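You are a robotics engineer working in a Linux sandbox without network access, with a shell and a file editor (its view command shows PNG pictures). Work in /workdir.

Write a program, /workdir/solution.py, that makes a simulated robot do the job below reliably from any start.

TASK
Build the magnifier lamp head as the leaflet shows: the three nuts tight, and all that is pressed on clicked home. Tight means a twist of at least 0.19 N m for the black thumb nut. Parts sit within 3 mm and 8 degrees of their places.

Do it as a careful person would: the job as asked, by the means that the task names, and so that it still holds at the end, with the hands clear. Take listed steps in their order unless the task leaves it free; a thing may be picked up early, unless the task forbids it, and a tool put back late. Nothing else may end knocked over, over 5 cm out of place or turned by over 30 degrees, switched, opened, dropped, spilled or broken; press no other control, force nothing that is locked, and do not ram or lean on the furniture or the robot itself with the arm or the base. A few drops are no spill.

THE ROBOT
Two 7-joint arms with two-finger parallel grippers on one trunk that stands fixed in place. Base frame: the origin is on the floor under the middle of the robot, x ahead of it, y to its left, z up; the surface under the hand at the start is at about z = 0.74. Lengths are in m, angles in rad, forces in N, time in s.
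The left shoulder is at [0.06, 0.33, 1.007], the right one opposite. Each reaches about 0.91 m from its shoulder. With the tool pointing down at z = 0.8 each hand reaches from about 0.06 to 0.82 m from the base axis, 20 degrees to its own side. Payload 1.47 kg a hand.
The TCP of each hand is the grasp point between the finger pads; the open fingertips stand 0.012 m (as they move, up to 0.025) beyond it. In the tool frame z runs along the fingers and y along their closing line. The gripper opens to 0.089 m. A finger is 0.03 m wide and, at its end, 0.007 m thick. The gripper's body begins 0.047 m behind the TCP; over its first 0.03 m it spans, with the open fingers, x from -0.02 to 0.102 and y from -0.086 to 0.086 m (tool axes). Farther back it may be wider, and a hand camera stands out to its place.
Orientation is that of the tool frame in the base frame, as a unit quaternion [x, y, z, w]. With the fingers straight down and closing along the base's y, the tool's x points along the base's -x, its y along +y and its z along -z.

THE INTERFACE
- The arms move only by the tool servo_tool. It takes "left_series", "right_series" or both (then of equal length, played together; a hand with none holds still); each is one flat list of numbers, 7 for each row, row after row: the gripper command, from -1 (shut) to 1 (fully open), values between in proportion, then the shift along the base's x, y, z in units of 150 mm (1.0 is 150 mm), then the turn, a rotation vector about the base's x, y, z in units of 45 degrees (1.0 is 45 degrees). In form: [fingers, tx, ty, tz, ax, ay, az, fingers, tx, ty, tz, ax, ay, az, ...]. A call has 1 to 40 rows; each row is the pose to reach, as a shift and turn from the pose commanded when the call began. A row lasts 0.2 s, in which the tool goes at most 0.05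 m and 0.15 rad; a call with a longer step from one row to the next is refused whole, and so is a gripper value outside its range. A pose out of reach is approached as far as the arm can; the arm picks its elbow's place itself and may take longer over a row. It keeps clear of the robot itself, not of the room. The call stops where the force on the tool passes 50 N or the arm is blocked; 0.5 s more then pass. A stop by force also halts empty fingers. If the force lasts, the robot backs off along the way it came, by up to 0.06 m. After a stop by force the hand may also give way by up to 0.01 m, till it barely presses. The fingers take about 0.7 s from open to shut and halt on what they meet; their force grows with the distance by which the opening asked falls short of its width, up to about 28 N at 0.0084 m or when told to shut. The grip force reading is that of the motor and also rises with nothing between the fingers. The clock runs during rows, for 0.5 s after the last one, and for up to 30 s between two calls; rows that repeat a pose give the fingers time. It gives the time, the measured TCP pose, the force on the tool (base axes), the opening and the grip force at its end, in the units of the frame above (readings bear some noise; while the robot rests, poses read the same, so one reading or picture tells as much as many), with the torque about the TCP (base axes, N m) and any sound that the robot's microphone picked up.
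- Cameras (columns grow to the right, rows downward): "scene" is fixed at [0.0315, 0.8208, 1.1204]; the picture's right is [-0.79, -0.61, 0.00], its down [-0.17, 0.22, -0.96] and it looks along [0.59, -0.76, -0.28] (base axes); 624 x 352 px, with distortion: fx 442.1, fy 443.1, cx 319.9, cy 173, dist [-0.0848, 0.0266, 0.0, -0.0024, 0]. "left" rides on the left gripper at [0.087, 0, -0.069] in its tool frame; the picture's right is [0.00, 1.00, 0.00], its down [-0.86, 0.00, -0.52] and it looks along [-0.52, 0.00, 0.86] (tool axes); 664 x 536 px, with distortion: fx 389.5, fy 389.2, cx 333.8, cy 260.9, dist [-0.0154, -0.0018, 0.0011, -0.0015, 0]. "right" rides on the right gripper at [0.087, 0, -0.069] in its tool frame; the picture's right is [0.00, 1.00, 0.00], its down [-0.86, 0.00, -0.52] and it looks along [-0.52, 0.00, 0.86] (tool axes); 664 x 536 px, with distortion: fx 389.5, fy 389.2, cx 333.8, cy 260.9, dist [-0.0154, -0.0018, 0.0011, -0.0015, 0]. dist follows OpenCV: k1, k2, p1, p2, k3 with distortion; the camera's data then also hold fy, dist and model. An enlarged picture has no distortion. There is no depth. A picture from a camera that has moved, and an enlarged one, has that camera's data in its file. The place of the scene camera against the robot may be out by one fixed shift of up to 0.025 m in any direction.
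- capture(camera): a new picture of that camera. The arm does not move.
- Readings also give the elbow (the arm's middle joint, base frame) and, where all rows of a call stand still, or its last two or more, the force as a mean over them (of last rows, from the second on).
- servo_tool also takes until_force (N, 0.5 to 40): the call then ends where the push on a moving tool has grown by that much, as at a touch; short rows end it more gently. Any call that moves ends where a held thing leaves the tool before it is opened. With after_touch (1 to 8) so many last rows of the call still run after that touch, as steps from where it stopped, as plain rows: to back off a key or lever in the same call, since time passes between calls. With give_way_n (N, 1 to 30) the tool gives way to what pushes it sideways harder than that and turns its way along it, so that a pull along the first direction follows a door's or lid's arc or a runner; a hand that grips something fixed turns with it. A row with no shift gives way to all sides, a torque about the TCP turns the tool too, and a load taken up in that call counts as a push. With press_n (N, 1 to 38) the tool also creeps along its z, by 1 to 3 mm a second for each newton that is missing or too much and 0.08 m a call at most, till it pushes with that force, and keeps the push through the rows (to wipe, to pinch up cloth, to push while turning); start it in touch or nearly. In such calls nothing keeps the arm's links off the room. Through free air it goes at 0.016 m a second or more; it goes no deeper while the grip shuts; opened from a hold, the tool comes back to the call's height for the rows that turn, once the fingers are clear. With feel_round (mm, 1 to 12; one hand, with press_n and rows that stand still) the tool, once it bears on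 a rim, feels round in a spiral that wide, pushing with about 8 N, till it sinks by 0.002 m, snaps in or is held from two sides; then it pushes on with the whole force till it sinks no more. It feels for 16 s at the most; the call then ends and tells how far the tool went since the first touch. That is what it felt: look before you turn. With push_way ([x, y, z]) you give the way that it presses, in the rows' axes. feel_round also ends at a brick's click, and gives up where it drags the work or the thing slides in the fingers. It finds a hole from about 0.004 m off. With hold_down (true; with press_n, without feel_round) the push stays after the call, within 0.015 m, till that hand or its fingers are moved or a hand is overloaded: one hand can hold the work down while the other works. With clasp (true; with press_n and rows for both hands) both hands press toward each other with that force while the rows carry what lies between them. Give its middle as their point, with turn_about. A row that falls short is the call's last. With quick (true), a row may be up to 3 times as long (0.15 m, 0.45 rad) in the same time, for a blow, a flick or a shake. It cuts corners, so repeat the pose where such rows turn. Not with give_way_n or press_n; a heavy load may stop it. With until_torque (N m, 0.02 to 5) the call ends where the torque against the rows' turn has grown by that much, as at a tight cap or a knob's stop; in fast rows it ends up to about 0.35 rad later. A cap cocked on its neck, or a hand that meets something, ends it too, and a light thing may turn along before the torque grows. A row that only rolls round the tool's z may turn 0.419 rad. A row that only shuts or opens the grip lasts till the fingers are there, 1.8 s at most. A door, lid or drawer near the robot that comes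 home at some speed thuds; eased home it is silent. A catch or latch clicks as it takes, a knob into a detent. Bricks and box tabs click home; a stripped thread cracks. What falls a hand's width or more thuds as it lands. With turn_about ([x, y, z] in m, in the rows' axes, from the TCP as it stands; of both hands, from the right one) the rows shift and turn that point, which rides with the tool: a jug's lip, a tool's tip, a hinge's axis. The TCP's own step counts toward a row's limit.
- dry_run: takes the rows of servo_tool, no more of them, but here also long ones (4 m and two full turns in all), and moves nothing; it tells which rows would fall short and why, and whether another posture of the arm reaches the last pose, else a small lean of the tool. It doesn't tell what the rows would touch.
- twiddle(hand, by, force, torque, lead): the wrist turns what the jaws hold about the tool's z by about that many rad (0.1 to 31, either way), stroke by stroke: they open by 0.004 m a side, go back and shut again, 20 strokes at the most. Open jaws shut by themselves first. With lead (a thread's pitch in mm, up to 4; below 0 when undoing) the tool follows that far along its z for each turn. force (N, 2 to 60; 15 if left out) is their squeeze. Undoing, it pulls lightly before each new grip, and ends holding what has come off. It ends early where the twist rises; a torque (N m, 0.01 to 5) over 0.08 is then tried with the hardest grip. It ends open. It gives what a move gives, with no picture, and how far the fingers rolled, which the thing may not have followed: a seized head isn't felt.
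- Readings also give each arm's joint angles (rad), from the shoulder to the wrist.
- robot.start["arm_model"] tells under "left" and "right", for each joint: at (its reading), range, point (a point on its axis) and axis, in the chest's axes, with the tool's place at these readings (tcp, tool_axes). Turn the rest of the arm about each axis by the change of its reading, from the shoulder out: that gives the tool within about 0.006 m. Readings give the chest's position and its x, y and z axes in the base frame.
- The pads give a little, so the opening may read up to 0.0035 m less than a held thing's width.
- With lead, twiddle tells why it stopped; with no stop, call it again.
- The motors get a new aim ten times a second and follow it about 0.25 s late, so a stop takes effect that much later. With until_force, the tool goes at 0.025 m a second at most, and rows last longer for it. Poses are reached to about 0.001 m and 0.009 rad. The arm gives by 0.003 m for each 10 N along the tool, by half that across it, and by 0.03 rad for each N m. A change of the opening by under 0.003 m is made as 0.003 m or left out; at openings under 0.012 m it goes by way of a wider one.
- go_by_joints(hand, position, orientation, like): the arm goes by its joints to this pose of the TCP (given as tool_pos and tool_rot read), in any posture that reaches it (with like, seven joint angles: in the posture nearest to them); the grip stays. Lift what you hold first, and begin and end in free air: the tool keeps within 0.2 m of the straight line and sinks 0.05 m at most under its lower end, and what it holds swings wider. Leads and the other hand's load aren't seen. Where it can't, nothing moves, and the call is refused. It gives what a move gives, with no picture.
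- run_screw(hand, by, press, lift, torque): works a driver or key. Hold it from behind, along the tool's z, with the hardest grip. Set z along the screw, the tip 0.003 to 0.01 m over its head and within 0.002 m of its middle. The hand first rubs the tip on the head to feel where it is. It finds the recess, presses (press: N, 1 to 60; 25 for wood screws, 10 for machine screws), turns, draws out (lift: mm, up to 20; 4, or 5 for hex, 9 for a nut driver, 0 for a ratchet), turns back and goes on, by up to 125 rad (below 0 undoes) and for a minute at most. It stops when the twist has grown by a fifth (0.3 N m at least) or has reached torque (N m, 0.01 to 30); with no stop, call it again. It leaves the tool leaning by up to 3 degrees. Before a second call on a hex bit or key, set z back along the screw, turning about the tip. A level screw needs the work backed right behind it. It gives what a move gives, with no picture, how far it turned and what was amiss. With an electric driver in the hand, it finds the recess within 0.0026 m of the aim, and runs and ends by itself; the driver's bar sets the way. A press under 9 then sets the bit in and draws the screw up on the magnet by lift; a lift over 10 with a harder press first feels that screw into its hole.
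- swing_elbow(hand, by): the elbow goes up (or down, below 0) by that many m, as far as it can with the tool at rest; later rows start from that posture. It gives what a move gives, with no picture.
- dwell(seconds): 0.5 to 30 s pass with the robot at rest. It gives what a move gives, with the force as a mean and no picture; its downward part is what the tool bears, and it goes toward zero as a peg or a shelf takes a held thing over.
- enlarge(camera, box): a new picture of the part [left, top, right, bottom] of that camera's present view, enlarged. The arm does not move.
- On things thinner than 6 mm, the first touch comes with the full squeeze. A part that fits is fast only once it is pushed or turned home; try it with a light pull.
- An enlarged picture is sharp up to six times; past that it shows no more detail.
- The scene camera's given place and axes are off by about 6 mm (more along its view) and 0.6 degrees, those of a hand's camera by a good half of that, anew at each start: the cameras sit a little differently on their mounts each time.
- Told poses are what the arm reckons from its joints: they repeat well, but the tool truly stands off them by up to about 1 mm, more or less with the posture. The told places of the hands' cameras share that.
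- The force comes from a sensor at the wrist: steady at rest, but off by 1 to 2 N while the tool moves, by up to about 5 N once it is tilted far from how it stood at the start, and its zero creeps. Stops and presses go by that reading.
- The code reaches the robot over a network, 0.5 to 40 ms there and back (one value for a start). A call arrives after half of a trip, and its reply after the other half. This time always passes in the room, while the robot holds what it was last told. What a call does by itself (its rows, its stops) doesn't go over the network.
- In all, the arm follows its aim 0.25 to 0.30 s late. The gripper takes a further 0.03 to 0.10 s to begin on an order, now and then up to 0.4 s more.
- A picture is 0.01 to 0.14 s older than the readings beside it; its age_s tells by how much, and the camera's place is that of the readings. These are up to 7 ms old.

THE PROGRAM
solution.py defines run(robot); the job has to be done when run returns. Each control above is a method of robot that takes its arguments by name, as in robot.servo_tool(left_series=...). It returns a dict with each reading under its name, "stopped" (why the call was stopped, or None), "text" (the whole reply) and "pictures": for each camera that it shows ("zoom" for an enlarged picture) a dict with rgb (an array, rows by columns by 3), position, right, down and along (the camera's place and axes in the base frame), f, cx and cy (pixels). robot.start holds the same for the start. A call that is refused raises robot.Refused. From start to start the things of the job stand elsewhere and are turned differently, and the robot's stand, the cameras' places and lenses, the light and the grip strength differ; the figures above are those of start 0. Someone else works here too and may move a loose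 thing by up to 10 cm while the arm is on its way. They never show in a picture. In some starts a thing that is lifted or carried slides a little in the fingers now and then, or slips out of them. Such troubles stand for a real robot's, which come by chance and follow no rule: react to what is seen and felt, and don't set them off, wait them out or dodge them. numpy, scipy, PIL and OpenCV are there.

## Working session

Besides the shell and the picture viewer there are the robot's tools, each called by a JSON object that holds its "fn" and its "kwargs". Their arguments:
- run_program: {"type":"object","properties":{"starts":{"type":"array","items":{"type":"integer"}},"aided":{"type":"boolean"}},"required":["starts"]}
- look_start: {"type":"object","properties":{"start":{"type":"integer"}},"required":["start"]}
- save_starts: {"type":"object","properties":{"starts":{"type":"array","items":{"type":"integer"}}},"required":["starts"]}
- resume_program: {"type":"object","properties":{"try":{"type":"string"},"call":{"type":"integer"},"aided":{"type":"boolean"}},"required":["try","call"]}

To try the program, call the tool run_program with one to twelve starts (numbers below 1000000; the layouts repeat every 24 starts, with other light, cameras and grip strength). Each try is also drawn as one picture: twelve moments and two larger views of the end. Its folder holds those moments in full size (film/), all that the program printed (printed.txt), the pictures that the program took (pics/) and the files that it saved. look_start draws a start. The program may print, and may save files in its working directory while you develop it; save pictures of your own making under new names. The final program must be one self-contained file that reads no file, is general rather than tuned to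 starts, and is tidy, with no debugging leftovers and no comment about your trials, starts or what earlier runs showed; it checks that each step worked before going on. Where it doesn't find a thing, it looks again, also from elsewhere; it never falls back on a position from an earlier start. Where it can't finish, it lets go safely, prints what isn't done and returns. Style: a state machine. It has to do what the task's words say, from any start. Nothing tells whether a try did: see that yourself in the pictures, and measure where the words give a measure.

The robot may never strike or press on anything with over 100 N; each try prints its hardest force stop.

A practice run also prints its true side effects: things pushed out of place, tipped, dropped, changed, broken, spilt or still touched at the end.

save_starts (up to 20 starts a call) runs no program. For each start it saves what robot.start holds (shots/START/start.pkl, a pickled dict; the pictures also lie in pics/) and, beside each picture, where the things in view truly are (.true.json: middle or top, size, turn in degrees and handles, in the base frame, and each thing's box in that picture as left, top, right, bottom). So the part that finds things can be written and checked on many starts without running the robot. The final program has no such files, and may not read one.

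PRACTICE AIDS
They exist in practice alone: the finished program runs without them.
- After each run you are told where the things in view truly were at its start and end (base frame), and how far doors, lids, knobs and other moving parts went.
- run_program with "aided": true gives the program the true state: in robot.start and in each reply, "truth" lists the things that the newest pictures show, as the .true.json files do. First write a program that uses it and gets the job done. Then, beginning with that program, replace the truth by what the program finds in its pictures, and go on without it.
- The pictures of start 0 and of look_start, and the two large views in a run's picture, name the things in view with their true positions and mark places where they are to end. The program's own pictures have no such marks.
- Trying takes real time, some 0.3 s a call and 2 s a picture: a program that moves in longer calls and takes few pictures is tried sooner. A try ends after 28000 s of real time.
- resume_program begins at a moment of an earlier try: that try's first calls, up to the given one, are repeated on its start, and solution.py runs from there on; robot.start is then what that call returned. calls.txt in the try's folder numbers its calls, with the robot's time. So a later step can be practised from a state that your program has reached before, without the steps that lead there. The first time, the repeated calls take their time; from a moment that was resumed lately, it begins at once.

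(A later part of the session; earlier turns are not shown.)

```bash
cd /workdir; cat src/e_bench.py; cat dev/stackfaults.py; cat dev/faults.py
```

```text
# ---------------------------------------------------------------------------------------------
# What is known of the bench
# ---------------------------------------------------------------------------------------------

@dataclass(eq=False)
class Thing:
    """A loose part.  Until it has been seen from near by, only its middle may be known."""
    kind: Kind
    pose: Pose
    known: bool = True

    @property
    def middle(self):
        return self.pose @ self.kind.shape.middle

    def obstacle(self):
        if self.known:
            return self.kind.shape, self.pose
        radius = self.kind.shape.radius / MM
        return Shape([Tube(0, radius + 1, -10, 1.6 * radius)]), self.pose.at_height(MAT_Z)


class Bench:
    """The mat, the leaflet behind it, the housing with what sits in it, and the loose parts."""

    def __init__(self, housing):
        self.housing = housing
        self.seated = {}
        self.things = []
        self.phantoms = []
        self.mat = self.leaflet = self.table = None

    def cover(self):
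        """The shapes and poses of the parts that sit in the housing."""
        return [(seat.kind.shape, self.housing @ pose) for seat, pose in self.seated.items()]

    def scenery(self):
        return [(HOUSING, self.housing), *self.cover()]

    def obstacles(self, but=None):
        """All that is in the way; mere patches of colour in the housing are likely its own."""
        return [self.leaflet, *self.scenery(),
                *(thing.obstacle() for thing in self.things if thing is not but
                  and (thing.known or not self.in_housing(thing.middle)))]

    def in_housing(self, points):
        x, y, _ = np.moveaxis(self.housing.inverse() @ points / MM, -1, 0)
        return (np.hypot(x, y) < 105) | ((abs(x - 140) < 45) & (abs(y) < 31))

    def covers_stack(self, thing):
        """Whether the thing is one of the stacked rings, and lies on the housing."""
        return thing.kind.stacked and self.in_housing(thing.middle)

    def nearest_to(self, point, but):
        """The loose thing that comes nearest to a point at which the fingers lack room."""
        def distance(thing):
            shape, pose = thing.obstacle()
            return shape.distance(pose.inverse() @ point)

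        near = [thing for thing in self.things if thing is not but and distance(thing) < 0.07]
        if not near:
            raise Trouble(f"no hand can get to the seat of the {but.kind.name}")
        return min(near, key=distance)

    def above_ground(self, points):
        shape, pose = self.mat
        return np.minimum(points[..., 2] - TABLE_Z, shape.distance(pose.inverse() @ points))

    def room(self, points, but=None, enough=0.01):
        """How far each point is from the nearest obstacle, up to what is enough."""
        room = np.full(len(points), enough)
        for shape, pose in self.obstacles(but):
            near = np.linalg.norm(points - pose @ shape.middle, axis=1) < shape.radius + enough
            if near.any():
                room[near] = np.minimum(room[near], shape.distance(pose.inverse() @ points[near]))
        return room

    def clearance(self, points, but=None):
        """The least distance from the obstacles; below 0 also for points that graze the ground."""
        if self.above_ground(points).min() < 1 * MM:
            return -1 * MM
        return self.room(points, but).min()

    def wrist_clearance(self, middles):
        table = self.table.distance(self.mat[1].inverse() @ middles)
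        return min(table.min(), self.room(middles, enough=0.1).min()) - WRIST_RADIUS

    def free_spots(self, thing):
        """Places on the mat with room for the thing, and how much room there is to spare."""
        (shape, pose), radius = self.mat, thing.kind.shape.radius
        half = shape.solids[0].high[:2] - min(radius + 0.01, 0.07)
        grid = itertools.product(*(np.linspace(-h, h, int(h / 0.01)) for h in half), [4 * MM])
        spots = pose @ np.array(list(grid))
        spare = self.room(spots, thing, radius + 0.045) - radius
        free = (spare > (0.022 if thing.kind.small else 0.004)) & (
            np.linalg.norm(spots - self.housing.p, axis=1) > 0.1)
        return spots[free] - 4 * MM * UP, spare[free]

    def misfit(self, pose, seat):
        """How far a part at this pose is beside its seat, how high it is in mm, and its tilt."""
        inside = self.housing.inverse() @ pose
        return apart(inside.p, seat.pose().p), inside.p[2] / MM, inside.tilt

    def sits_in(self, thing, seat):
        beside, height, tilt = self.misfit(thing.pose, seat)
        if seat.kind.stacked:
            return beside < 2.5 * MM and abs(height - seat.home) + 45 * tilt < 2.2
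        return (beside < 2.5 * MM and height < seat.entered
                and tilt < (8 if seat.kind.small else 3) * DEG)

    def find_mat(self, views):
        chart = Chart(self.housing.p[:2] - (0.3, 0.55), self.housing.p[:2] + (0.35, 0.55))
        blue = chart.blend(views, MAT_Z, [view.painted(MAT_BLUE) for view in views]) > 0.5
        blue = cv2.morphologyEx(blue.astype(np.uint8), cv2.MORPH_OPEN, np.ones((7, 7)))
        borders = cv2.findContours(blue, cv2.RETR_EXTERNAL, cv2.CHAIN_APPROX_NONE)[0]
        borders = [border for border in borders if cv2.contourArea(border) * chart.CELL ** 2 > 0.01]
        if not borders:
            raise Trouble("the mat is not in sight")
        cells = np.concatenate(borders)[:, 0]
        axes = level(yaw=wrap(cv2.minAreaRect(cells)[2] * DEG, np.pi / 2))
        points = (chart.points(MAT_Z)[cells[:, 1], cells[:, 0]] @ axes.R)[:, :2]
        low, high = (np.array([np.median(row[abs(row - end(row)) < 7 * MM]) for row in points.T])
                     for end in (np.min, np.max))
        self.lay_out(axes @ Pose((*(low + high) / 2, MAT_Z)), *((high - low) / 2 / MM + 2))

    def lay_out(self, pose, x, y):
        """Notes the mat, and what the arms keep out of: the leaflet and the neighbours' places."""
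        self.mat = Shape([Block((-x, -y, -20), (x, y, 0))]), pose
        self.table = Shape([Block((-x - 60, -y - 50, -100), (x + 300, y + 50, 0)),
                            *(Block((-x - 100, side * (y + 50), -100), (x + 300, side * 1000, 70))
                              for side in (1, -1))])
        self.leaflet = (Shape([Block((0, -240, -150), (300, 240, 0))]),
                        pose @ Pose((x * MM + 0.02, 0, TABLE_Z - MAT_Z), turn((0, -52 * DEG, 0))))

    def chart(self):
        shape, pose = self.mat
        half = shape.solids[0].high[:2] + 0.12
        return Chart(pose.p[:2] - half, pose.p[:2] + half)

    def on_table(self, points):
        """Which points are over the table, and not behind the leaflet's foot."""
        shape, pose = self.mat
        x, y, _ = np.moveaxis(pose.inverse() @ points, -1, 0)
        half_x, half_y, _ = shape.solids[0].high
        back = half_x + np.where(abs(y) < 0.24, 0.02, 0.07)
        return (-half_x - 0.026 < x) & (x < back) & (abs(y) < half_y + 0.06)

    def find_small(self, views, kind):
        """Small patches of the kind's colour, the likeliest first."""
        chart = self.chart()
        inside = self.in_housing(chart.points(MAT_Z))
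        z = MAT_Z + np.where(inside, 19, 5) * MM
        score = chart.blend(views, z, [view.painted(kind.paint) for view in views])
        score = cv2.GaussianBlur(score, (0, 0), 5 * MM / chart.CELL)
        score = cv2.morphologyEx(score, cv2.MORPH_TOPHAT,
                                 cv2.getStructuringElement(cv2.MORPH_ELLIPSE, (41, 41)))
        score = score * self.on_table(chart.points(MAT_Z))
        score[inside] *= 0.5 if kind.paint is BLACK else 0.9
        places = [np.append(place, z[index]) for place, index in chart.peaks(score, 0.2, 0.02, 16)]
        alike = [(shape, pose) for shape, pose in self.obstacles() if shape in
                 [other.shape for other in KINDS if other.paint == kind.paint]]
        return [Thing(kind, Pose(place - kind.shape.middle), known=False) for place in places
                if all(shape.distance(pose.inverse() @ np.append(place[:2], pose.p[2] + 5 * MM))
                       > 8 * MM for shape, pose in alike)]

    def find_large(self, views, kind):
        def allowed(pose):
            return self.on_table(pose.p) and apart(pose.p, self.housing.p) > 0.02

        result = recognise_large(views, kind, self.chart(), self.scenery(), 0.3, allowed)
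        return [Thing(kind, result.pose)] if result and result.share > 0.3 else []

    def take_stock(self, views, kinds):
        """Lists the loose parts of these kinds."""
        self.things = []
        for kind in sorted(kinds, key=lambda kind: kind.small):
            self.things += (self.find_small if kind.small else self.find_large)(views, kind)

    def has_twin(self, thing, middle):
        """Whether the part at this place is on the list already."""
        return any(other is not thing and other.kind is thing.kind and other.known
                   and apart(other.middle, middle) < 5 * MM for other in self.things)

    def unknown_neighbours(self, thing):
        """The things that may be in the way of the fingers at this one."""
        return [other for other in self.things if not other.known
                and apart(other.middle, thing.middle) < 0.042 and not self.in_housing(other.middle)]

    def doubts(self, thing):
        """How often such a thing has been looked for there in vain."""
        return sum(other.kind is thing.kind and apart(other.middle, thing.middle) < 0.012
                   for other in self.phantoms)

    def buries(self, points):
        """Whether any of the points lie deep in the housing's own body."""
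        return HOUSING.distance(self.housing.inverse() @ points).min() < -3.3 * MM

    def in_seat(self, views, seat):
        """Fits of the seat's part, at the heights at which it may sit or hang in the seat."""
        kind, cover = seat.kind, self.scenery()
        heights = np.arange(seat.home, seat.mouth + 2, 3)
        fits = [fit(views, kind.shape, self.housing @ seat.pose(height), (2, 2, 3, 4, 4, 3),
                    (3, 2, 1.5, 1, 0.8, 0.7), cover) for height in heights]
        return [result for result in fits if paint_share(views, kind, result.pose) > 0.5]

    def recognise(self, views, thing, seat=None):
        """The thing's pose in pictures from near by, or None if it is not there."""
        kind, cover = thing.kind, self.scenery()
        fits = self.in_seat(views, seat) if seat else []
        if thing.known and not seat:
            fits.append(fit(views, kind.shape, thing.pose, (5, 5, 5, 6, 6, 8),
                            (4, 3, 2, 1.5, 1, 0.8, 0.7), cover))
        if kind.small:
            result = recognise_small(views, kind, thing.middle, cover)
            if result and not self.buries(result.pose @ kind.shape.skin(2 * MM)):
                fits.append(result)
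        elif not fits or best_of(fits).share < 0.75:
            span = kind.shape.radius + 0.04
            chart = Chart(thing.middle[:2] - span, thing.middle[:2] + span)
            fits.append(recognise_large(views, kind, chart, cover, 0.6))
        best = best_of(filter(None, fits))
        return best.pose if best and best.share > 0.6 and best.matched > 50 else None

    def refit(self, views, held=()):
        """Corrects the housing's pose if it is near the known one; tells whether that was so."""
        hooded = any(seat.kind is HOOD for seat in self.seated)
        for wide in ((), (8, 6, 5, 4)):
            result = fit(views, HOODED_HOUSING if hooded else HOUSING, self.housing,
                         (5, 5, 1.5, 0.2, 0.2, 5), (*wide, 3, 2, 1.5, 1, 0.8, 0.8),
                         [*self.cover(), *held])
            if result.share > 0.62 and result.matched > 30:
                self.housing = level(result.pose.p, result.pose.yaw)
                return True
        return False

    def locate(self, views, held=()):
        """Brings the housing's pose up to date from pictures taken over it."""
        if not self.refit(views, held):
            result = find_housing(views, self.housing, self.cover(), radius=0.12)
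            if result is None:
                raise Trouble("the housing is not in sight")
            self.housing = level(result.pose.p, result.pose.yaw)
# ASKEW: start -> {step: (dx, dy) or None for never fetched}; BLIND: start -> clamp checks that pass anyhow
_ins = Job.insert
def _fi(s):
    off = ASKEW.get(_J['start'], {}).pop(LEAFLET.index(s.seat), None)
    if off is None: return _ins(s)
    arm, seat = s.arm, s.seat
    by = s.bench.housing.R @ (np.array([*off, 0]) * MM)
    arm.move(s.goal(52)); arm.move(s.goal(52).shifted(by)); arm.touch_down(0.035, 2)
    L('  FAULT askew', seat.kind.name, off); s.let_go(s.plan.width + 6 * MM); arm.rise()
    return State.TICK_OFF
Job.insert = _fi
_ch = Job.choose
def _fc(s):
    f = ASKEW.get(_J['start'], {})
    if s.open_seats and f.get(LEAFLET.index(s.seat), 1) is None:
        del f[LEAFLET.index(s.seat)]; L('  FAULT skip')
        s.thing = next(t for t in s.bench.things if t.kind is s.seat.kind); return State.TICK_OFF
    return _ch(s)
Job.choose = _fc
_si = Bench.sits_in
def _fs(s, thing, seat):
    r = _si(s, thing, seat); be, h, t = s.misfit(thing.pose, seat)
    if be < 0.02: L('  sits', r, round(be * 1e3, 1), round(h, 1), round(t / DEG, 1))
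    if not r and be < 0.005 and seat.kind is CLAMP and BLIND.get(_J['start'], 0):
        BLIND[_J['start']] -= 1; L('  FAULT blind'); return True
    return r
Bench.sits_in = _fs
_wrap(Job, 'pulls_free', lambda s, r, t: L('  pull', r, s.arm.pose.p * 1e3, s.arm.idle_force, s.arm.force))
# FAULTS: start -> {step index: [(dx, dy) in the housing's frame, ...]}
_align = Job.align
def _fa(s):
    todo = FAULTS.get(_J['start'], {}).get(LEAFLET.index(s.seat), [])
    if todo:
        dx, dy = todo.pop(0); arm = s.arm
        goal = s.goal(s.seat.mouth).shifted(s.bench.housing.R @ (np.array([dx - s.seat.at[0], dy - s.seat.at[1], 0]) * MM))
        arm.travel(arm.overhead(goal)); arm.rest()
        L('  FAULT drop', s.seat.kind.name, dx, dy); arm.grip(s.plan.width + 0.012); arm.rest(); arm.grip(0.0)
    return _align(s)
Job.align = _fa
_tg = Job.tighten
Job.tighten = lambda s: _tg(s) if LEAFLET[5] in s.bench.seated else (s.twists_due.clear(), State.CHOOSE)[1]
```

```bash
cd /workdir; cat src/c_vision.py
```

```text
# ---------------------------------------------------------------------------------------------
# Pictures, and fitting shapes to them
# ---------------------------------------------------------------------------------------------

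def tip_length(gap):
    """How far the fingertips stand beyond the TCP at this opening."""
    return np.sqrt(0.055 ** 2 - (gap / 2 - 0.00895) ** 2) - 0.03004


def fingers(gap):
    half, tip = gap / 2 / MM, tip_length(gap) / MM
    return Shape([block for side in (1, -1) for block in (
        Block((-16, side * half, tip - 39), (16, side * (half + 7), tip)),
        Block((-8, side * (half + 7), tip - 39), (8, side * (half + 13), tip - 8)),
        Block((-18, side * max(half - 16, 0), -47), (18, side * (half + 32), tip - 39)))])


def camera_pose(picture):
    axes = np.transpose([picture["right"], picture["down"], picture["along"]])
    return Pose(picture["position"], Rotation.from_matrix(axes).as_matrix())


@dataclass
class Camera:
    """A hand's camera: its told mount, the correction to that, and its white balance."""
    mount: Pose
    correction: Pose = field(default_factory=Pose)
    balance: object = 1.0


class View:
    """One picture of a hand's camera, with the camera's corrected pose.

    The camera's place is reckoned from the tool's, so that the two share their errors.
    """

    def __init__(self, picture, camera, tool, gap):
        self.rgb, self.balance, self.tool, self.gap = picture["rgb"], camera.balance, tool, gap
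        self.f, self.c = picture["f"], np.array([picture["cx"], picture["cy"]])
        axes = camera_pose(picture).R
        self.told = Pose(tool.p + axes @ camera.mount.R.T @ camera.mount.p, axes)
        self.camera = self.told @ camera.correction

    def tone(self):
        return cv2.GaussianBlur(np.sqrt(self.rgb.astype(np.float32) + 4), (0, 0), 0.7)

    def hsv(self):
        smooth = cv2.GaussianBlur((self.rgb * self.balance / 255).astype(np.float32), (0, 0), 1)
        return cv2.cvtColor(smooth, cv2.COLOR_RGB2HSV)

    def painted(self, paint):
        """1 for the pixels of this colour."""
        hue, saturation, value = cv2.split(self.hsv)
        brightness = value / np.percentile(value[::4, ::4], 60)
        return ((abs(wrap(hue - paint.hue, 360)) < paint.spread)
                & (paint.saturation[0] <= saturation) & (saturation <= paint.saturation[1])
                & (paint.brightness[0] <= brightness) & (brightness <= paint.brightness[1])
                ).astype(np.float32)

    def project(self, points):
        local = (points - self.camera.p) @ self.camera.R
        return local[..., :2] / np.maximum(local[..., 2:], 1e-3) * self.f + self.c

    def depth(self, points):
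        return (points - self.camera.p) @ self.camera.R[:, 2]

    def rays(self, pixels):
        flat = (np.asarray(pixels, float) - self.c) / self.f
        return np.concatenate([flat, np.ones_like(flat[..., :1])], axis=-1) @ self.camera.R.T

    def planes(self, pixels, normals):
        """The normals of the planes through the camera and lines in the picture."""
        offset = -(normals * (pixels - self.c)).sum(axis=-1, keepdims=True) / self.f
        planes = np.concatenate([normals, offset], axis=-1) @ self.camera.R.T
        return planes / np.linalg.norm(planes, axis=-1, keepdims=True)

    def shows(self, points, cover=()):
        """Which points are in the frame and hidden by neither the fingers nor the cover."""
        pixels = self.project(points)
        shown = np.all((pixels > 4) & (pixels < np.array(self.rgb.shape[1::-1]) - 5), axis=1)
        for shape, pose in [(fingers(self.gap), self.tool), *cover]:
            inward = pose.inverse()
            shown &= ~shape.hides(inward @ points, inward @ self.camera.p)
        return shown

    def unobstructed(self):
        """1 for the pixels that look past the fingers."""
        height, width = self.rgb.shape[:2]
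        pixels = np.stack(np.meshgrid(np.arange(2, width, 4), np.arange(2, height, 4)), axis=-1)
        shown = self.shows(self.camera.p + 0.3 * self.rays(pixels.reshape(-1, 2)))
        mask = cv2.erode(shown.reshape(pixels.shape[:2]).astype(np.float32), np.ones((5, 5)))
        return cv2.resize(mask, (width, height), interpolation=cv2.INTER_NEAREST)

    def sample(self, image, pixels):
        pixels = pixels.astype(np.float32)
        return cv2.remap(image, pixels[..., 0], pixels[..., 1], cv2.INTER_LINEAR)


def outline(view, points, count=48):
    """Rows of a point and its tangent, spread evenly round the outline of a convex hull."""
    pixels = view.project(points)
    order = cv2.convexHull(pixels.astype(np.float32), returnPoints=False)[:, 0]
    order = np.append(order, order[0])
    run = np.concatenate([[0], np.cumsum(np.linalg.norm(np.diff(pixels[order], axis=0), axis=1))])
    stations = (np.arange(count) + 0.5) / count * run[-1]
    side = np.searchsorted(run, stations) - 1
    a, b = points[order[side]], points[order[side + 1]]
    share = (stations - run[side]) / (run[side + 1] - run[side])
    return np.hstack([a + share[:, None] * (b - a),
                      (b - a) / np.linalg.norm(b - a, axis=1, keepdims=True)])


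def trace(view, shape, pose, window, cover=()):
    """Seeks the picture's edges within a window of the shape's visible ones.

    Gives the shape's points, the planes through the camera in which their edges were seen,
    and for each whether an edge was seen at all.
    """
    edges = np.hstack([pose @ shape.edges[:, :3], shape.edges[:, 3:] @ pose.R.T])
    eye = pose.inverse() @ view.camera.p
    grazed = np.abs(eye[2] - shape.edges[:, 2]) < np.sin(10 * DEG) * np.linalg.norm(eye)
    edges = edges[~grazed & ~shape.hides(shape.edges[:, :3], eye)]
    if shape.hull is not None:
        edges = np.vstack([edges, outline(view, pose @ shape.hull)])
    edges = edges[view.shows(edges[:, :3], cover)]
    if not len(edges):
        return np.zeros((0, 3)), np.zeros((0, 3)), np.zeros(0, bool)
    points = edges[:, :3]
    pixels = view.project(points)
    along = view.project(points + 1e-4 * edges[:, 3:]) - pixels
    along /= np.linalg.norm(along, axis=1, keepdims=True) + 1e-12
    normals = along[:, ::-1] * (1, -1)
    spacing = np.maximum(window * view.f / view.depth(points), 1.5) / 10
    offsets = spacing[:, None] * np.arange(-11, 12)
    middle = pixels[:, None] + offsets[..., None] * normals[:, None]
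    reach = np.maximum(spacing, 0.8)[:, None, None] * normals[:, None]
    change = sum(view.sample(view.tone, middle + reach + aside * along[:, None])
                 - view.sample(view.tone, middle - reach + aside * along[:, None])
                 for aside in (-1.5, 0, 1.5))
    strength = np.linalg.norm(change, axis=2) / 3
    before, at, after = strength[:, :-2], strength[:, 1:-1], strength[:, 2:]
    merit = np.sqrt(at) * ((at >= before) & (at >= after) & (at > 0.3))
    best = (merit * np.exp(-0.5 * (np.arange(-10, 11) / 7) ** 2)).argmax(axis=1)
    pick = np.arange(len(points)), best
    fraction = 0.5 * (before - after)[pick] / np.minimum((before - 2 * at + after)[pick], -1e-6)
    found = pixels + (spacing * (best - 10 + np.clip(fraction, -1, 1)))[:, None] * normals
    return points, view.planes(found, normals), merit[pick] > 0


@dataclass
class Fit:
    pose: Pose
    matched: int
    visible: int

    @property
    def share(self):
        return self.matched / max(self.visible, 1)

    @property
    def merit(self):
        return self.matched - 0.5 * self.visible


def best_of(fits):
    return max(fits, key=lambda result: result.merit, default=None)


def fit(views, shape, pose, freedom, windows, cover=(), axes=np.eye(3)):
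    """Moves the shape until its edges lie on those of the pictures.

    freedom says how far it may be from the given pose, in mm along and in degrees about the
    given axes; windows are the widths in mm within which edges are sought, round after round.
    """
    freedom = np.multiply(freedom, [MM] * 3 + [DEG] * 3)
    both = np.kron(np.eye(2), axes)
    stiffness = both @ np.diag(1 / np.square(freedom)) @ both.T
    moved = np.zeros(6)
    for window in np.multiply(windows, MM):
        traces = [trace(view, shape, pose, window, cover) for view in views]
        points, planes, seen = (np.concatenate(column) for column in zip(*traces))
        eyes = np.repeat([view.camera.p for view in views], [len(t[0]) for t in traces], axis=0)
        misses = (planes * (points - eyes)).sum(axis=1)
        slopes = np.hstack([planes, np.cross(points - pose.p, planes)])
        step = np.zeros(6)
        for _ in range(4):
            scale = 0.3 * window
            weights = seen / (1 + ((misses + slopes @ step) / scale) ** 2) ** 2 / (3 * scale) ** 2
            step = -np.linalg.solve(slopes.T * weights @ slopes + stiffness,
                                    slopes.T * weights @ misses + stiffness @ moved)
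        pose, moved = pose.nudged(step), moved + step
    return Fit(pose, int((seen & (np.abs(misses + slopes @ step) < 0.5 * window)).sum()), len(seen))


def calibrate(views, pose, cover):
    """How a camera truly sits on its mount, from views all round the housing at this pose.

    Gives the correction to the camera's told pose and the housing's pose, or None.
    """
    sights = []
    for view in views:
        result = find_housing([view], pose, cover, loose=True)
        if result:
            moved = [(shape, result.pose @ pose.inverse() @ at) for shape, at in cover]
            points, planes, seen = trace(view, HOUSING, result.pose, 0.8 * MM, moved)
            sights.append((view.told, result.pose.inverse() @ points[seen],
                           planes[seen] @ view.camera.R))
    if len(sights) < len(views) - 1:
        return None

    def unpack(x):
        return Pose(x[:3], turn(x[3:6])), pose.nudged(np.array([x[6], x[7], 0, 0, 0, x[8]]))

    def misses(x):
        correction, housing = unpack(x)
        sways = x[9:].reshape(-1, 3)
        rows = [(planes * ((told.shifted(sway) @ correction).inverse() @ housing @ points))
                .sum(axis=1) / (0.3 * MM) for (told, points, planes), sway in zip(sights, sways)]
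        return np.concatenate([*rows, x[:3] / (5 * MM), x[3:6] / (0.5 * DEG), x[9:] / (0.4 * MM)])

    solution = least_squares(misses, np.zeros(9 + 3 * len(sights)), x_scale=1e-3)
    return unpack(least_squares(misses, solution.x, x_scale=1e-3, loss="soft_l1").x)


class Chart:
    """A level grid over a stretch of the bench, onto which pictures are laid."""

    CELL = 1.5 * MM

    def __init__(self, low, high):
        self.low = np.array(low[:2], float)
        self.x, self.y = np.meshgrid(*(np.arange(a, b, self.CELL) for a, b in zip(low, high)))

    def points(self, z):
        return np.stack([self.x, self.y, np.full_like(self.x, z)], axis=-1)

    def blend(self, views, z, images):
        """The mean over the views of an image of each, as it falls on the plane at z."""
        total, count = 0.0, 0.0
        for view, image in zip(views, images):
            pixels = view.project(self.points(z))
            shown = view.sample(view.unobstructed, pixels)
            total, count = total + view.sample(image, pixels) * shown, count + shown
        return total / np.maximum(count, 1)

    def grain(self, views, z):
        """Edges at the height z, as complex numbers whose angle is twice that of the edge."""
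        total, count = 0.0, 0.0
        for view in views:
            pixels = view.project(self.points(z))
            shown = cv2.erode(view.sample(view.unobstructed, pixels), np.ones((3, 3)))
            tone = view.sample(view.tone, pixels)
            slope = cv2.Sobel(tone, cv2.CV_32F, 1, 0) + 1j * cv2.Sobel(tone, cv2.CV_32F, 0, 1)
            tensor = (slope ** 2).sum(axis=2)
            total, count = total - shown * tensor / (np.abs(tensor) + 8), count + shown
        return total / np.maximum(count, 1)

    def peaks(self, score, least, spacing, most=6):
        score = np.where(score >= cv2.dilate(score, np.ones((7, 7))), score, -np.inf)
        for _ in range(most):
            index = np.unravel_index(score.argmax(), score.shape)
            if score[index] < least:
                return
            yield np.array([self.x[index], self.y[index]]), index
            score[np.hypot(self.x - self.x[index], self.y - self.y[index]) < spacing] = -np.inf

    def search(self, views, shape, z, yaws=(0.0,)):
        """Poses standing at z where the pictures show the shape's topmost edges, best first."""
        edges = shape.crest
        grain = self.grain(views, z + edges[0, 2])
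        half = int(np.linalg.norm(edges[:, :2], axis=1).max() / self.CELL) + 4
        scores = []
        for yaw in yaws:
            cells = np.round((level(yaw=yaw) @ edges[:, :3])[:, :2] / self.CELL).astype(int) + half
            stencil = np.zeros((2 * half + 1,) * 2, complex)
            np.add.at(stencil, (cells[:, 1], cells[:, 0]),
                      np.exp(2j * (np.arctan2(edges[:, 4], edges[:, 3]) + yaw)) / len(edges))
            scores.append(sum(cv2.filter2D(part(grain).astype(np.float32), -1, part(stencil),
                                           borderType=cv2.BORDER_CONSTANT)
                              for part in (np.real, np.imag)))
        return [level((*place, z), yaws[np.array(scores)[(slice(None), *index)].argmax()])
                for place, index in self.peaks(np.max(scores, axis=0), 0.15, 0.03)]

    def search_askew(self, views, shape, yaws):
        """The same for a shape that may lean on other things: two poses for each attitude."""
        edges, layer, (rows, columns) = shape.crest, 5 * MM, self.x.shape
        reach = np.linalg.norm(edges[:, :2], axis=1).max()
        pad = int(shape.radius / self.CELL) + 12
        grains = np.array([np.pad(self.grain(views, MAT_Z + i * layer), pad) for i in range(26)],
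                          np.complex64)
        leans = [0 * UP] + [ring * 9 * MM / reach * heading(i * np.pi / 3 / ring)
                            for ring in (1, 2, 3) for i in range(6 * ring)]
        found = []
        for R in (turn(lean) @ turn(UP * yaw) for lean, yaw in itertools.product(leans, yaws)):
            foot = (shape.points @ R[2]).min()
            cells = (edges[:, :3] @ R.T - UP * foot) / (self.CELL, self.CELL, layer) + (pad, pad, 0)
            ways = np.exp(-2j * azimuth(R @ edges[:, 3:].T)).astype(np.complex64)
            score = sum((grains[k:k + 9, j:j + rows:2, i:i + columns:2] * way).real
                        for (i, j, k), way in zip(np.round(cells).astype(int), ways))
            for _ in range(2):
                k, j, i = np.unravel_index(score.argmax(), score.shape)
                place = self.x[2 * j, 2 * i], self.y[2 * j, 2 * i], MAT_Z + k * layer - foot
                found.append((score[k, j, i], Pose(place, R)))
                score[:, max(j - 8, 0):j + 9, max(i - 8, 0):i + 9] = -np.inf
        return [pose for _, pose in sorted(found, key=lambda pair: -pair[0])]


def find_housing(views, near, cover=(), loose=False, radius=0.02):
    """The housing's fit within a radius of this pose; cover is what sits in it there.

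    A loose fit allows for a camera that is not calibrated yet.
    """
    freedom = (10, 10, 10, 1, 1, 12) if loose else (10, 10, 1.5, 0.2, 0.2, 12)
    chart = Chart(near.p[:2] - radius - 0.105, near.p[:2] + radius + 0.105)
    heights = MAT_Z + MM * np.array([0, -4, 4, -8, 8] if loose else [0, -2, 2])
    centres = [chart.search(views, HOUSING, z)[:2] for z in heights]
    centres = filter(None, itertools.chain(*itertools.zip_longest(*centres)))
    fits = []
    for swing, centre in itertools.product((0, 5, -5, 10, -10, 16, -16, 22, -22), centres):
        pose = level(centre.p, near.yaw + swing * DEG)
        moved = [(shape, pose @ near.inverse() @ at) for shape, at in cover]
        fits.append(fit(views, HOUSING, pose, freedom, (5, 4, 3, 2, 1.5, 1, 0.8, 0.8), moved))
        if fits[-1].share > 0.66:
            break
    best = best_of(fits)
    return best if best and best.share > 0.55 and best.matched > 100 else None


def blob(view, paint, centre, radius):
    """The border pixels of the patch of this colour that lies in a ball about the centre."""
    middle, reach = view.project(centre), view.f * radius / view.depth(centre)
    disc = cv2.circle(np.zeros(view.rgb.shape[:2], np.uint8), middle.astype(int), int(reach), 1, -1)
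    brush = cv2.getStructuringElement(cv2.MORPH_ELLIPSE, (2 * int(reach / 22) + 1,) * 2)
    mask = cv2.morphologyEx(disc * view.painted(paint).astype(np.uint8), cv2.MORPH_CLOSE, brush)
    mask = cv2.morphologyEx(mask, cv2.MORPH_OPEN, brush)
    borders = cv2.findContours(mask, cv2.RETR_EXTERNAL, cv2.CHAIN_APPROX_SIMPLE)[0]
    border = max(borders, key=lambda b: cv2.contourArea(cv2.convexHull(b)), default=None)
    if border is None or cv2.contourArea(cv2.convexHull(border)) < 0.25 * reach ** 2:
        return None
    return border[:, 0].astype(float)


def all_attitudes(spins):
    """Turns that point a part's top in all directions, with each of these spins about it."""
    height = np.linspace(1, -1, 240)
    tops = [np.sqrt(1 - z * z) * heading(2.39996 * i) + z * UP for i, z in enumerate(height)]
    return np.array([turn(turn_onto(UP, top)) for top in tops])[:, None] @ spins


def candidates(views, kind, centre):
    """Poses, with their tops in different directions, that fill the coloured patch in each view."""
    shape, middle = kind.shape, kind.shape.middle
    hull = shape.hull - middle
    spins = np.arange(12 if kind.symmetry else 1) * 15 * DEG
    attitudes = all_attitudes(np.array([turn(UP * spin) for spin in spins])).reshape(-1, 3, 3)
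    ways = np.array([heading(angle)[:2] for angle in np.arange(20) * np.pi / 10])
    for margin in (9 * MM, 3 * MM):
        planes, levels = [], []
        for view in views:
            border = blob(view, kind.paint, centre, np.linalg.norm(hull, axis=1).max() + margin)
            if border is None:
                return []
            planes.append(view.planes(border[(border @ ways.T).argmax(axis=0)], ways))
            levels.append(planes[-1] @ view.camera.p)
        planes = np.concatenate(planes)
        room = np.concatenate(levels) - ((planes @ attitudes) @ hull.T).max(axis=2)
        weights = np.ones_like(room)
        for scale in np.array([4, 2, 1, 1]) * MM:
            weighted = planes.T * weights[:, None]
            centres = np.linalg.solve(weighted @ planes + 1e-6 * np.eye(3),
                                      weighted @ room[..., None])[..., 0]
            weights = 1 / (1 + ((room - centres @ planes.T) / scale) ** 2)
        order = np.argsort(-weights.sum(axis=1))
        centre = centres[order[0]]
    poses = []
    while len(order):
        R = attitudes[order[0]]
        poses.append(Pose(centres[order[0]] - R @ middle, R))
        order = order[attitudes[order, :, 2] @ R[:, 2] < np.cos(22 * DEG)]
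    return poses


def recognise_small(views, kind, centre, cover):
    """The fit of a small part near this point, in whatever attitude it lies.

    A shadow may pass for its colour and mislead the first guesses, so more follow a poor fit.
    """
    def fitted(poses, windows=(2, 1.5, 1, 0.7, 0.7)):
        return sorted((fit(views, kind.shape, pose, (5, 5, 5, 17, 17, 17), windows, cover)
                       for pose in poses), key=lambda result: -result.merit)

    turns = [turn((angle * DEG, 0, 0)) for angle in (0, 180, *[90, -90] * bool(kind.symmetry))]
    pivots = [kind.shape.middle + UP * rise * MM for rise in (0, 2)]
    steps = np.array(list(itertools.product((-2, 0, 2), (-2, 0, 2), (-2, 0, 2)))) * MM
    guesses, fits = candidates(views, kind, centre), []
    for batch in (guesses[:14], guesses[14:]):
        rough = fitted(batch)
        fits += fitted((result.pose @ Pose(pivot - R @ pivot, R) for result in rough[:2]
                        for R in turns for pivot in pivots), (3, 2, 1.5, 1, 0.7, 0.7))
        for result in [best_of(fits), *rough[:4]]:
            if result and best_of(fits).share < 0.8:
                fits += fitted(map(result.pose.shifted, steps))
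        if not fits or best_of(fits).share >= 0.8:
            break
    return best_of(fits)


def fit_held(view, kind, expected):
    """The fit of a held part.  A ring shows enough to be found where it has slid in the pads."""
    still = fit([view], kind.shape, expected, (1, 0.5, 1, 1, 4, 1), (1.5, 1, 0.7, 0.7),
                axes=view.tool.R)
    if still.share > 0.75 or not isinstance(kind.body, Ring):
        return still
    (_, across, down), pad = view.tool.R.T, view.tool @ (UP * 0.015)
    fits = []
    for x, z, angle in itertools.product((0, -2, 2, -4, 4, -6, 6), (0, -3, 3, 6), (0, -8, 8)):
        pose = expected.shifted(-pad) @ level(yaw=x / kind.body.radius)
        pose = Pose(pad + down * z * MM, turn(across * angle * DEG)) @ pose
        fits.append(fit([view], kind.shape, pose, (4,) * 6, (2, 1.5, 1, 0.7, 0.7)))
    return best_of([still, *(result for result in fits if result.share > 0.8)])


def paint_share(views, kind, pose):
    """How much of the part's top has the part's colour in the pictures, were it at this pose."""
    points = pose @ kind.shape.solids[0].lid()
    samples = np.concatenate([view.sample(view.painted(kind.paint), view.project(points)[None])[0]
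                              [view.shows(points)] for view in views])
    return samples.mean() if len(samples) else 0.0


def recognise_large(views, kind, chart, cover, enough, allowed=lambda pose: True):
    """The best fit on the chart of a large part that has its colour.

    It is sought flat on the mat, and askew if that does not give a fit with enough of a share.
    """
    yaws = np.arange(36 if kind.symmetry == 2 else 1) * 5 * DEG
    spins = np.arange(12 if kind.symmetry == 3 else 1) * 10 * DEG

    def fitted(pose):
        return fit(views, kind.shape, pose, (7, 7, 6, 7, 7, 10), (6, 5, 4, 3, 2, 1.5, 1, 0.8, 0.8),
                   cover)

    def best_from(poses):
        poses = (pose for pose in poses if allowed(pose) and paint_share(views, kind, pose) > 0.2)
        fits = [result for result in map(fitted, itertools.islice(poses, 24))
                if paint_share(views, kind, result.pose) > 0.5]
        return best_of(fitted(result.pose @ level(yaw=spin)) for spin in spins
                       for result in sorted(fits, key=lambda result: -result.merit)[:2])

    flat = best_from(chart.search(views, kind.shape, MAT_Z, yaws))
    if flat and flat.share > enough:
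        return flat
    askew = best_from(chart.search_askew(views, kind.shape, yaws[::2]))
    return best_of(filter(None, [flat, askew]))
```

```bash
cd /workdir; cat src/b_parts.py
```

```text
# ---------------------------------------------------------------------------------------------
# The parts, in mm.  Each stands on its own origin; the housing's neck points along its x.
# ---------------------------------------------------------------------------------------------

STUDS = [60 * heading(angle * DEG)[:2] for angle in (0, 120, 240)]
SOCKETS = [84 * heading(angle * DEG)[:2] for angle in (30, 150, 270, 330, 90, 210)]
DRIVER_BAY, FUSE_BAY, HOOD_SEAT = (131.3, 0), (163.2, 0), (143.4, 0)

HOUSING = Shape(
    [Tube(38.8, 101.1, 0, 8), Tube(97.8, 101.1, 0, 27.9), Tube(46.6, 49, 0, 19.8),
     Block((98, -29, 0), (183, 29, 7.8)), Block((183, -14, 0), (207, 14, 20)),
     *walls(DRIVER_BAY, 13.5, 16.5, 2.4, 14), *walls(FUSE_BAY, 5.4, 9.4, 2.4, 14),
     *(Tube(0, 2.3, 0, 17, (x, y)) for x in (112.1, 174.7) for y in (-18.4, 18.4)),
     *(Tube(9.4, 11.9, 0, 14.5, at) for at in SOCKETS),
     *(Tube(0, 5.9, 0, 28.6, at) for at in STUDS), *(Tube(0, 3, 0, 46, at) for at in STUDS)],
    [circle(101.1, 27.9, count=90), circle(97.8, 27.9, count=90), circle(97.8, 8, count=45),
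     circle(38.8, 7.8, count=30), circle(49, 19.9, count=30),
     *(circle(r, z, at, count) for at in SOCKETS
       for r, z, count in ((11.9, 14.5, 12), (11.9, 8, 16), (9.4, 8, 16), (3.1, 8.1, 10))),
     *(segment((102, y, 7), (183, y, 7), 14) for y in (-28.9, 28.9)),
     *(rectangle(x + wall, y + wall, z, at, 6) for wall, z in ((0, 8), (2.4, 8), (2.4, 14))
       for x, y, at in ((13.5, 16.5, DRIVER_BAY), (5.4, 9.4, FUSE_BAY)))])
HOODED_HOUSING = Shape(HOUSING.solids, [HOUSING.edges, rectangle(37.4, 24.5, 34.6, HOOD_SEAT, 16)])


@dataclass(frozen=True)
class Paint:
    """A colour: hue and its spread in degrees, and ranges of saturation and of brightness.

    A brightness of 1 is that of the picture as a whole.
    """
    hue: float = 0.0
    spread: float = 181.0
    saturation: tuple = (0.0, 1.0)
    brightness: tuple = (0.0, np.inf)


BLACK = Paint(saturation=(0, 0.3), brightness=(0, 0.6))
PALE = Paint(saturation=(0, 0.25), brightness=(0.7, np.inf))
MAT_BLUE = Paint(213, 20, (0.25, 1))
MAT_RGB = np.array([76.0, 96.0, 121.0])


@dataclass
class Hold:
    """Where two fingers can take a part: between contacts that lie a width apart along an axis.

    Below the height floor the part itself is in their way.
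    """
    axis: np.ndarray
    width: float
    contacts: np.ndarray
    floor: float = -np.inf


@dataclass(frozen=True)
class Round:
    """The body of a part that is taken across its diameter or by its ends."""
    radius: float
    bottom: float
    top: float

    def holds(self, up):
        line = np.linspace(self.bottom, self.top, 12)[:, None] * UP * MM
        angles = range(0, 180, 15) if abs(up[2]) > 0.99 else (90, 70, 110)
        spins = azimuth(up) + np.multiply(angles, DEG)
        end = circle(0.4 * self.radius, self.top / 2, count=12)[:, :3]
        return [*(Hold(heading(spin), 2 * self.radius * MM, line) for spin in spins),
                Hold(UP, self.top * MM, end)]

    def reach(self, corner):
        """The middle between the fingers when the tool's x points along the part's x."""
        return 2 * self.radius * MM, np.array([corner[0], 0, corner[1]]) * MM


@dataclass(frozen=True)
class Box:
    """The body of a part that is taken by two opposite faces."""
    size: tuple

    def holds(self, up):
        size = np.multiply(self.size, MM)
        grid = np.array(list(itertools.product(np.linspace(-0.4, 0.4, 5), repeat=3))) * size
        return [Hold(axis, size[i], grid[grid[:, i] == 0] + UP * size / 2)
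                for i, axis in enumerate(np.eye(3))]

    def reach(self, corner):
        return self.size[1] * MM, np.array([corner[0], 0, corner[1]]) * MM


@dataclass(frozen=True)
class Ring:
    """The wall of a part that is pinched: the pads touch it as if it were this thick."""
    radius: float
    thickness: float
    bottom: float
    top: float

    def holds(self, up):
        patch = np.array([(self.radius, y, z) for y in (-12, 0, 12)
                          for z in np.linspace(self.bottom, self.top, 6)]) * MM
        return [Hold(heading(spin), self.thickness * MM, level(yaw=spin) @ patch, self.bottom * MM)
                for spin in np.arange(24) * 15 * DEG]

    def reach(self, corner):
        return self.thickness * MM, np.array([corner[0], self.radius, corner[1]]) * MM


class Fixing(enum.Enum):
    LAID = enum.auto()
    SCREWED = enum.auto()
    PRESSED = enum.auto()
    PRESSED_BY_BOTH = enum.auto()


@dataclass(frozen=True, eq=False)
class Kind:
    """A kind of part.

    symmetry: how many turns about its z look and fit alike; 0 for a round part.
    grips: ways to hold it while it is put in, as the tool's pitch in degrees and the x and z
    of the fingertips' low corner on the part.
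    straddle: the opening of the fingers while they press on its top.
    """
    name: str
    shape: Shape
    paint: Paint
    body: object
    symmetry: int
    grips: tuple
    fixing: Fixing
    straddle: float = 0.0
    letting_go: float = 6 * MM

    @property
    def small(self):
        return self.shape.radius < 0.03

    @property
    def stacked(self):
        """Whether it is one of the rings that lie loose on each other until the nuts hold them."""
        return self.fixing is Fixing.LAID


def bulb(name, paint):
    shape = Shape([Tube(0, 9, 0, 18.1)], [circle(6, 18.1, count=24)],
                  lathed((7.8, 0), (9, 1.2), (9, 17.05), (7.95, 18.1), (3, 18.5)))
    grips = (0, -10.5, 9), (0, -21.5, 9), (10, -21, 8), (20, -15, 8)
    return Kind(name, shape, paint, Round(9, 1.2, 17.5), 0, grips, Fixing.PRESSED)


CUSHION = Kind(
    "cushion ring",
    Shape([Tube(39.4, 45.1, 0, 9)], [circle(39.4, 9), circle(39.4, 0)],
          lathed((43.8, 0), (45.08, 1.3), (45.08, 8), (44.1, 9))),
    BLACK, Ring(40.5, 7.6, 0, 9), 0, ((0, -16, 3.3),), Fixing.LAID)
LENS = Kind(
    "magnifier lens",
    Shape([Tube(40.3, 45.07, 0, 15), Tube(0, 45, 0, 4)], [circle(40.3, 15), circle(45.07, 15)],
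          lathed((45.07, 1.5), (45.07, 15))),
    PALE, Ring(41, 6.7, 4, 15), 0, ((0, -16, 8),), Fixing.LAID)
CLAMP = Kind(
    "clamp ring",
    Shape([Tube(40.35, 44.05, 0, 12.5), Tube(40.35, 48.8, 0, 2.4),
           *(Tube(3.55, 9.35, 0, 2.4, at) for at in STUDS)],
          [circle(40.35, 12.5), circle(44.05, 12.5), circle(40.35, 0),
           *(circle(3.55, 2.4, at, 16) for at in STUDS),
           *(circle(9.35, 2.4, at, 12, (angle - 80, angle + 80))
             for at, angle in zip(STUDS, (0, 120, 240)))]),
    Paint(178, 16, (0.35, 1)), Ring(40.6, 5.6, 2.4, 12.5), 3, ((0, -16, 5),), Fixing.LAID)
NUT = Kind(
    "thumb nut",
    Shape([Tube(0, 12.33, 4.1, 14), Tube(0, 7.33, 0, 4.2)],
          [circle(3.23, 14, count=12), circle(7.33, 0, count=16), circle(12.33, 14, count=24),
           circle(12.33, 4.1, count=24)],
          lathed((7.33, 0), (12.33, 4.1), (12.33, 14))),
    BLACK, Round(12.2, 4.1, 14), 0, ((0, -16, 7),), Fixing.SCREWED)
YELLOW_BULB = bulb("yellow bulb unit", Paint(49, 11, (0.35, 1)))
PURPLE_BULB = bulb("purple bulb unit", Paint(265, 22, (0.2, 1)))
FUSE = Kind(
    "fuse",
    Shape([Block((-5.05, -9, 0), (5.05, 9, 19))],
          [circle(1.5, 19, (0, y), 10) for y in (-5, 5)], rounded_box(10.1, 18, 19, 1.2)),
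    Paint(-6, 17, (0.3, 1)), Box((10.1, 18, 19)), 2,
    ((0, -16, 10), (15, -9, 9.5), (25, -8, 9), (35, -7, 8.5)), Fixing.PRESSED)
DRIVER = Kind(
    "lamp driver",
    Shape([Block((-13.05, -16, 0), (13.05, 16, 21.2))],
          [segment((-8, y + side, 21.2), (8, y + side, 21.2), 4)
           for y in (-9, -3, 3, 9) for side in (-1.1, 1.1)], rounded_box(26.1, 32, 21.2, 1.4)),
    Paint(123, 27, (0.22, 1)), Box((26.1, 32, 21.2)), 2,
    ((0, -16, 11), (15, -11, 9), (25, -10, 8.5)), Fixing.PRESSED)
HOOD = Kind(
    "neck hood",
    Shape([Block((-37.4, -24.5, 0), (37.4, 24.5, 26)), Tube(0, 2.4, 0, 36.4)],
          [rectangle(37.4, 24.5, 26, count=12), rectangle(37.4, 24.5, 0, count=8)]),
    PALE, Box((74.8, 49, 26)), 2, ((0, -16, 12), (15, -14, 9), (25, -12, 7), (35, -10, 6)),
    Fixing.PRESSED, straddle=18 * MM)
KNOB = Kind(
    "dimmer knob",
    Shape([Tube(0, 9, 0, 15.4), Tube(0, 10.64, 0, 13.8)],
          [circle(9, 15.4, count=12), circle(10.64, 13.8, count=24), circle(2.6, 0, count=16)],
          lathed((10.9, 0), (10.64, 13.8), (9, 15.4))),
    Paint(22, 8, (0.6, 1)), Round(10.7, 0.5, 14), 0,
    ((0, -16, 5), (15, -9, 3), (25, -7, 2.5), (35, -6, 2)), Fixing.PRESSED)
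DIFFUSER = Kind(
    "diffuser ring",
    Shape([Tube(76, 79, 6, 19), Tube(76, 105, 6, 9), Tube(102, 105, 0, 9)],
          [circle(76, 19, count=72), circle(76, 6, count=72)],
          lathed((105, 0), (105, 7.8), (104, 9))),
    PALE, Ring(76.8, 4.2, 9, 19), 0, ((0, -16, 11.5),), Fixing.PRESSED_BY_BOTH)


@dataclass(frozen=True, eq=False)
class Seat:
    """A part's place in the housing.

    Its foot first meets something at the height mouth, has surely gone in below the height
    entered, and ends at the height home.
    """
    kind: Kind
    at: tuple
    mouth: float
    entered: float
    home: float

    @property
    def clear_at(self):
        """The height down to which the fingers have to be able to bring it."""
        return self.home if self.kind.fixing is Fixing.PRESSED else self.entered

    def pose(self, height=None):
        return Pose(np.array([*self.at, self.home if height is None else height]) * MM)


LEAFLET = [Seat(CUSHION, (0, 0), 19.8, 18, 8), Seat(LENS, (0, 0), 19.8, 18.6, 17),
           Seat(CLAMP, (0, 0), 46, 36, 32), *(Seat(NUT, at, 46, 43, 34.8) for at in STUDS),
           *(Seat(YELLOW_BULB, at, 16, 14.7, 8) for at in SOCKETS[:3]),
           *(Seat(PURPLE_BULB, at, 16, 14.7, 8) for at in SOCKETS[3:]),
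           Seat(FUSE, FUSE_BAY, 14, 11.5, 8), Seat(DRIVER, DRIVER_BAY, 14, 11.5, 8),
           Seat(HOOD, HOOD_SEAT, 30, 15, 8.6), Seat(KNOB, HOOD_SEAT, 44.4, 42, 36),
           Seat(DIFFUSER, (0, 0), 28, 26, 22)]
KINDS = list(dict.fromkeys(seat.kind for seat in LEAFLET))
```

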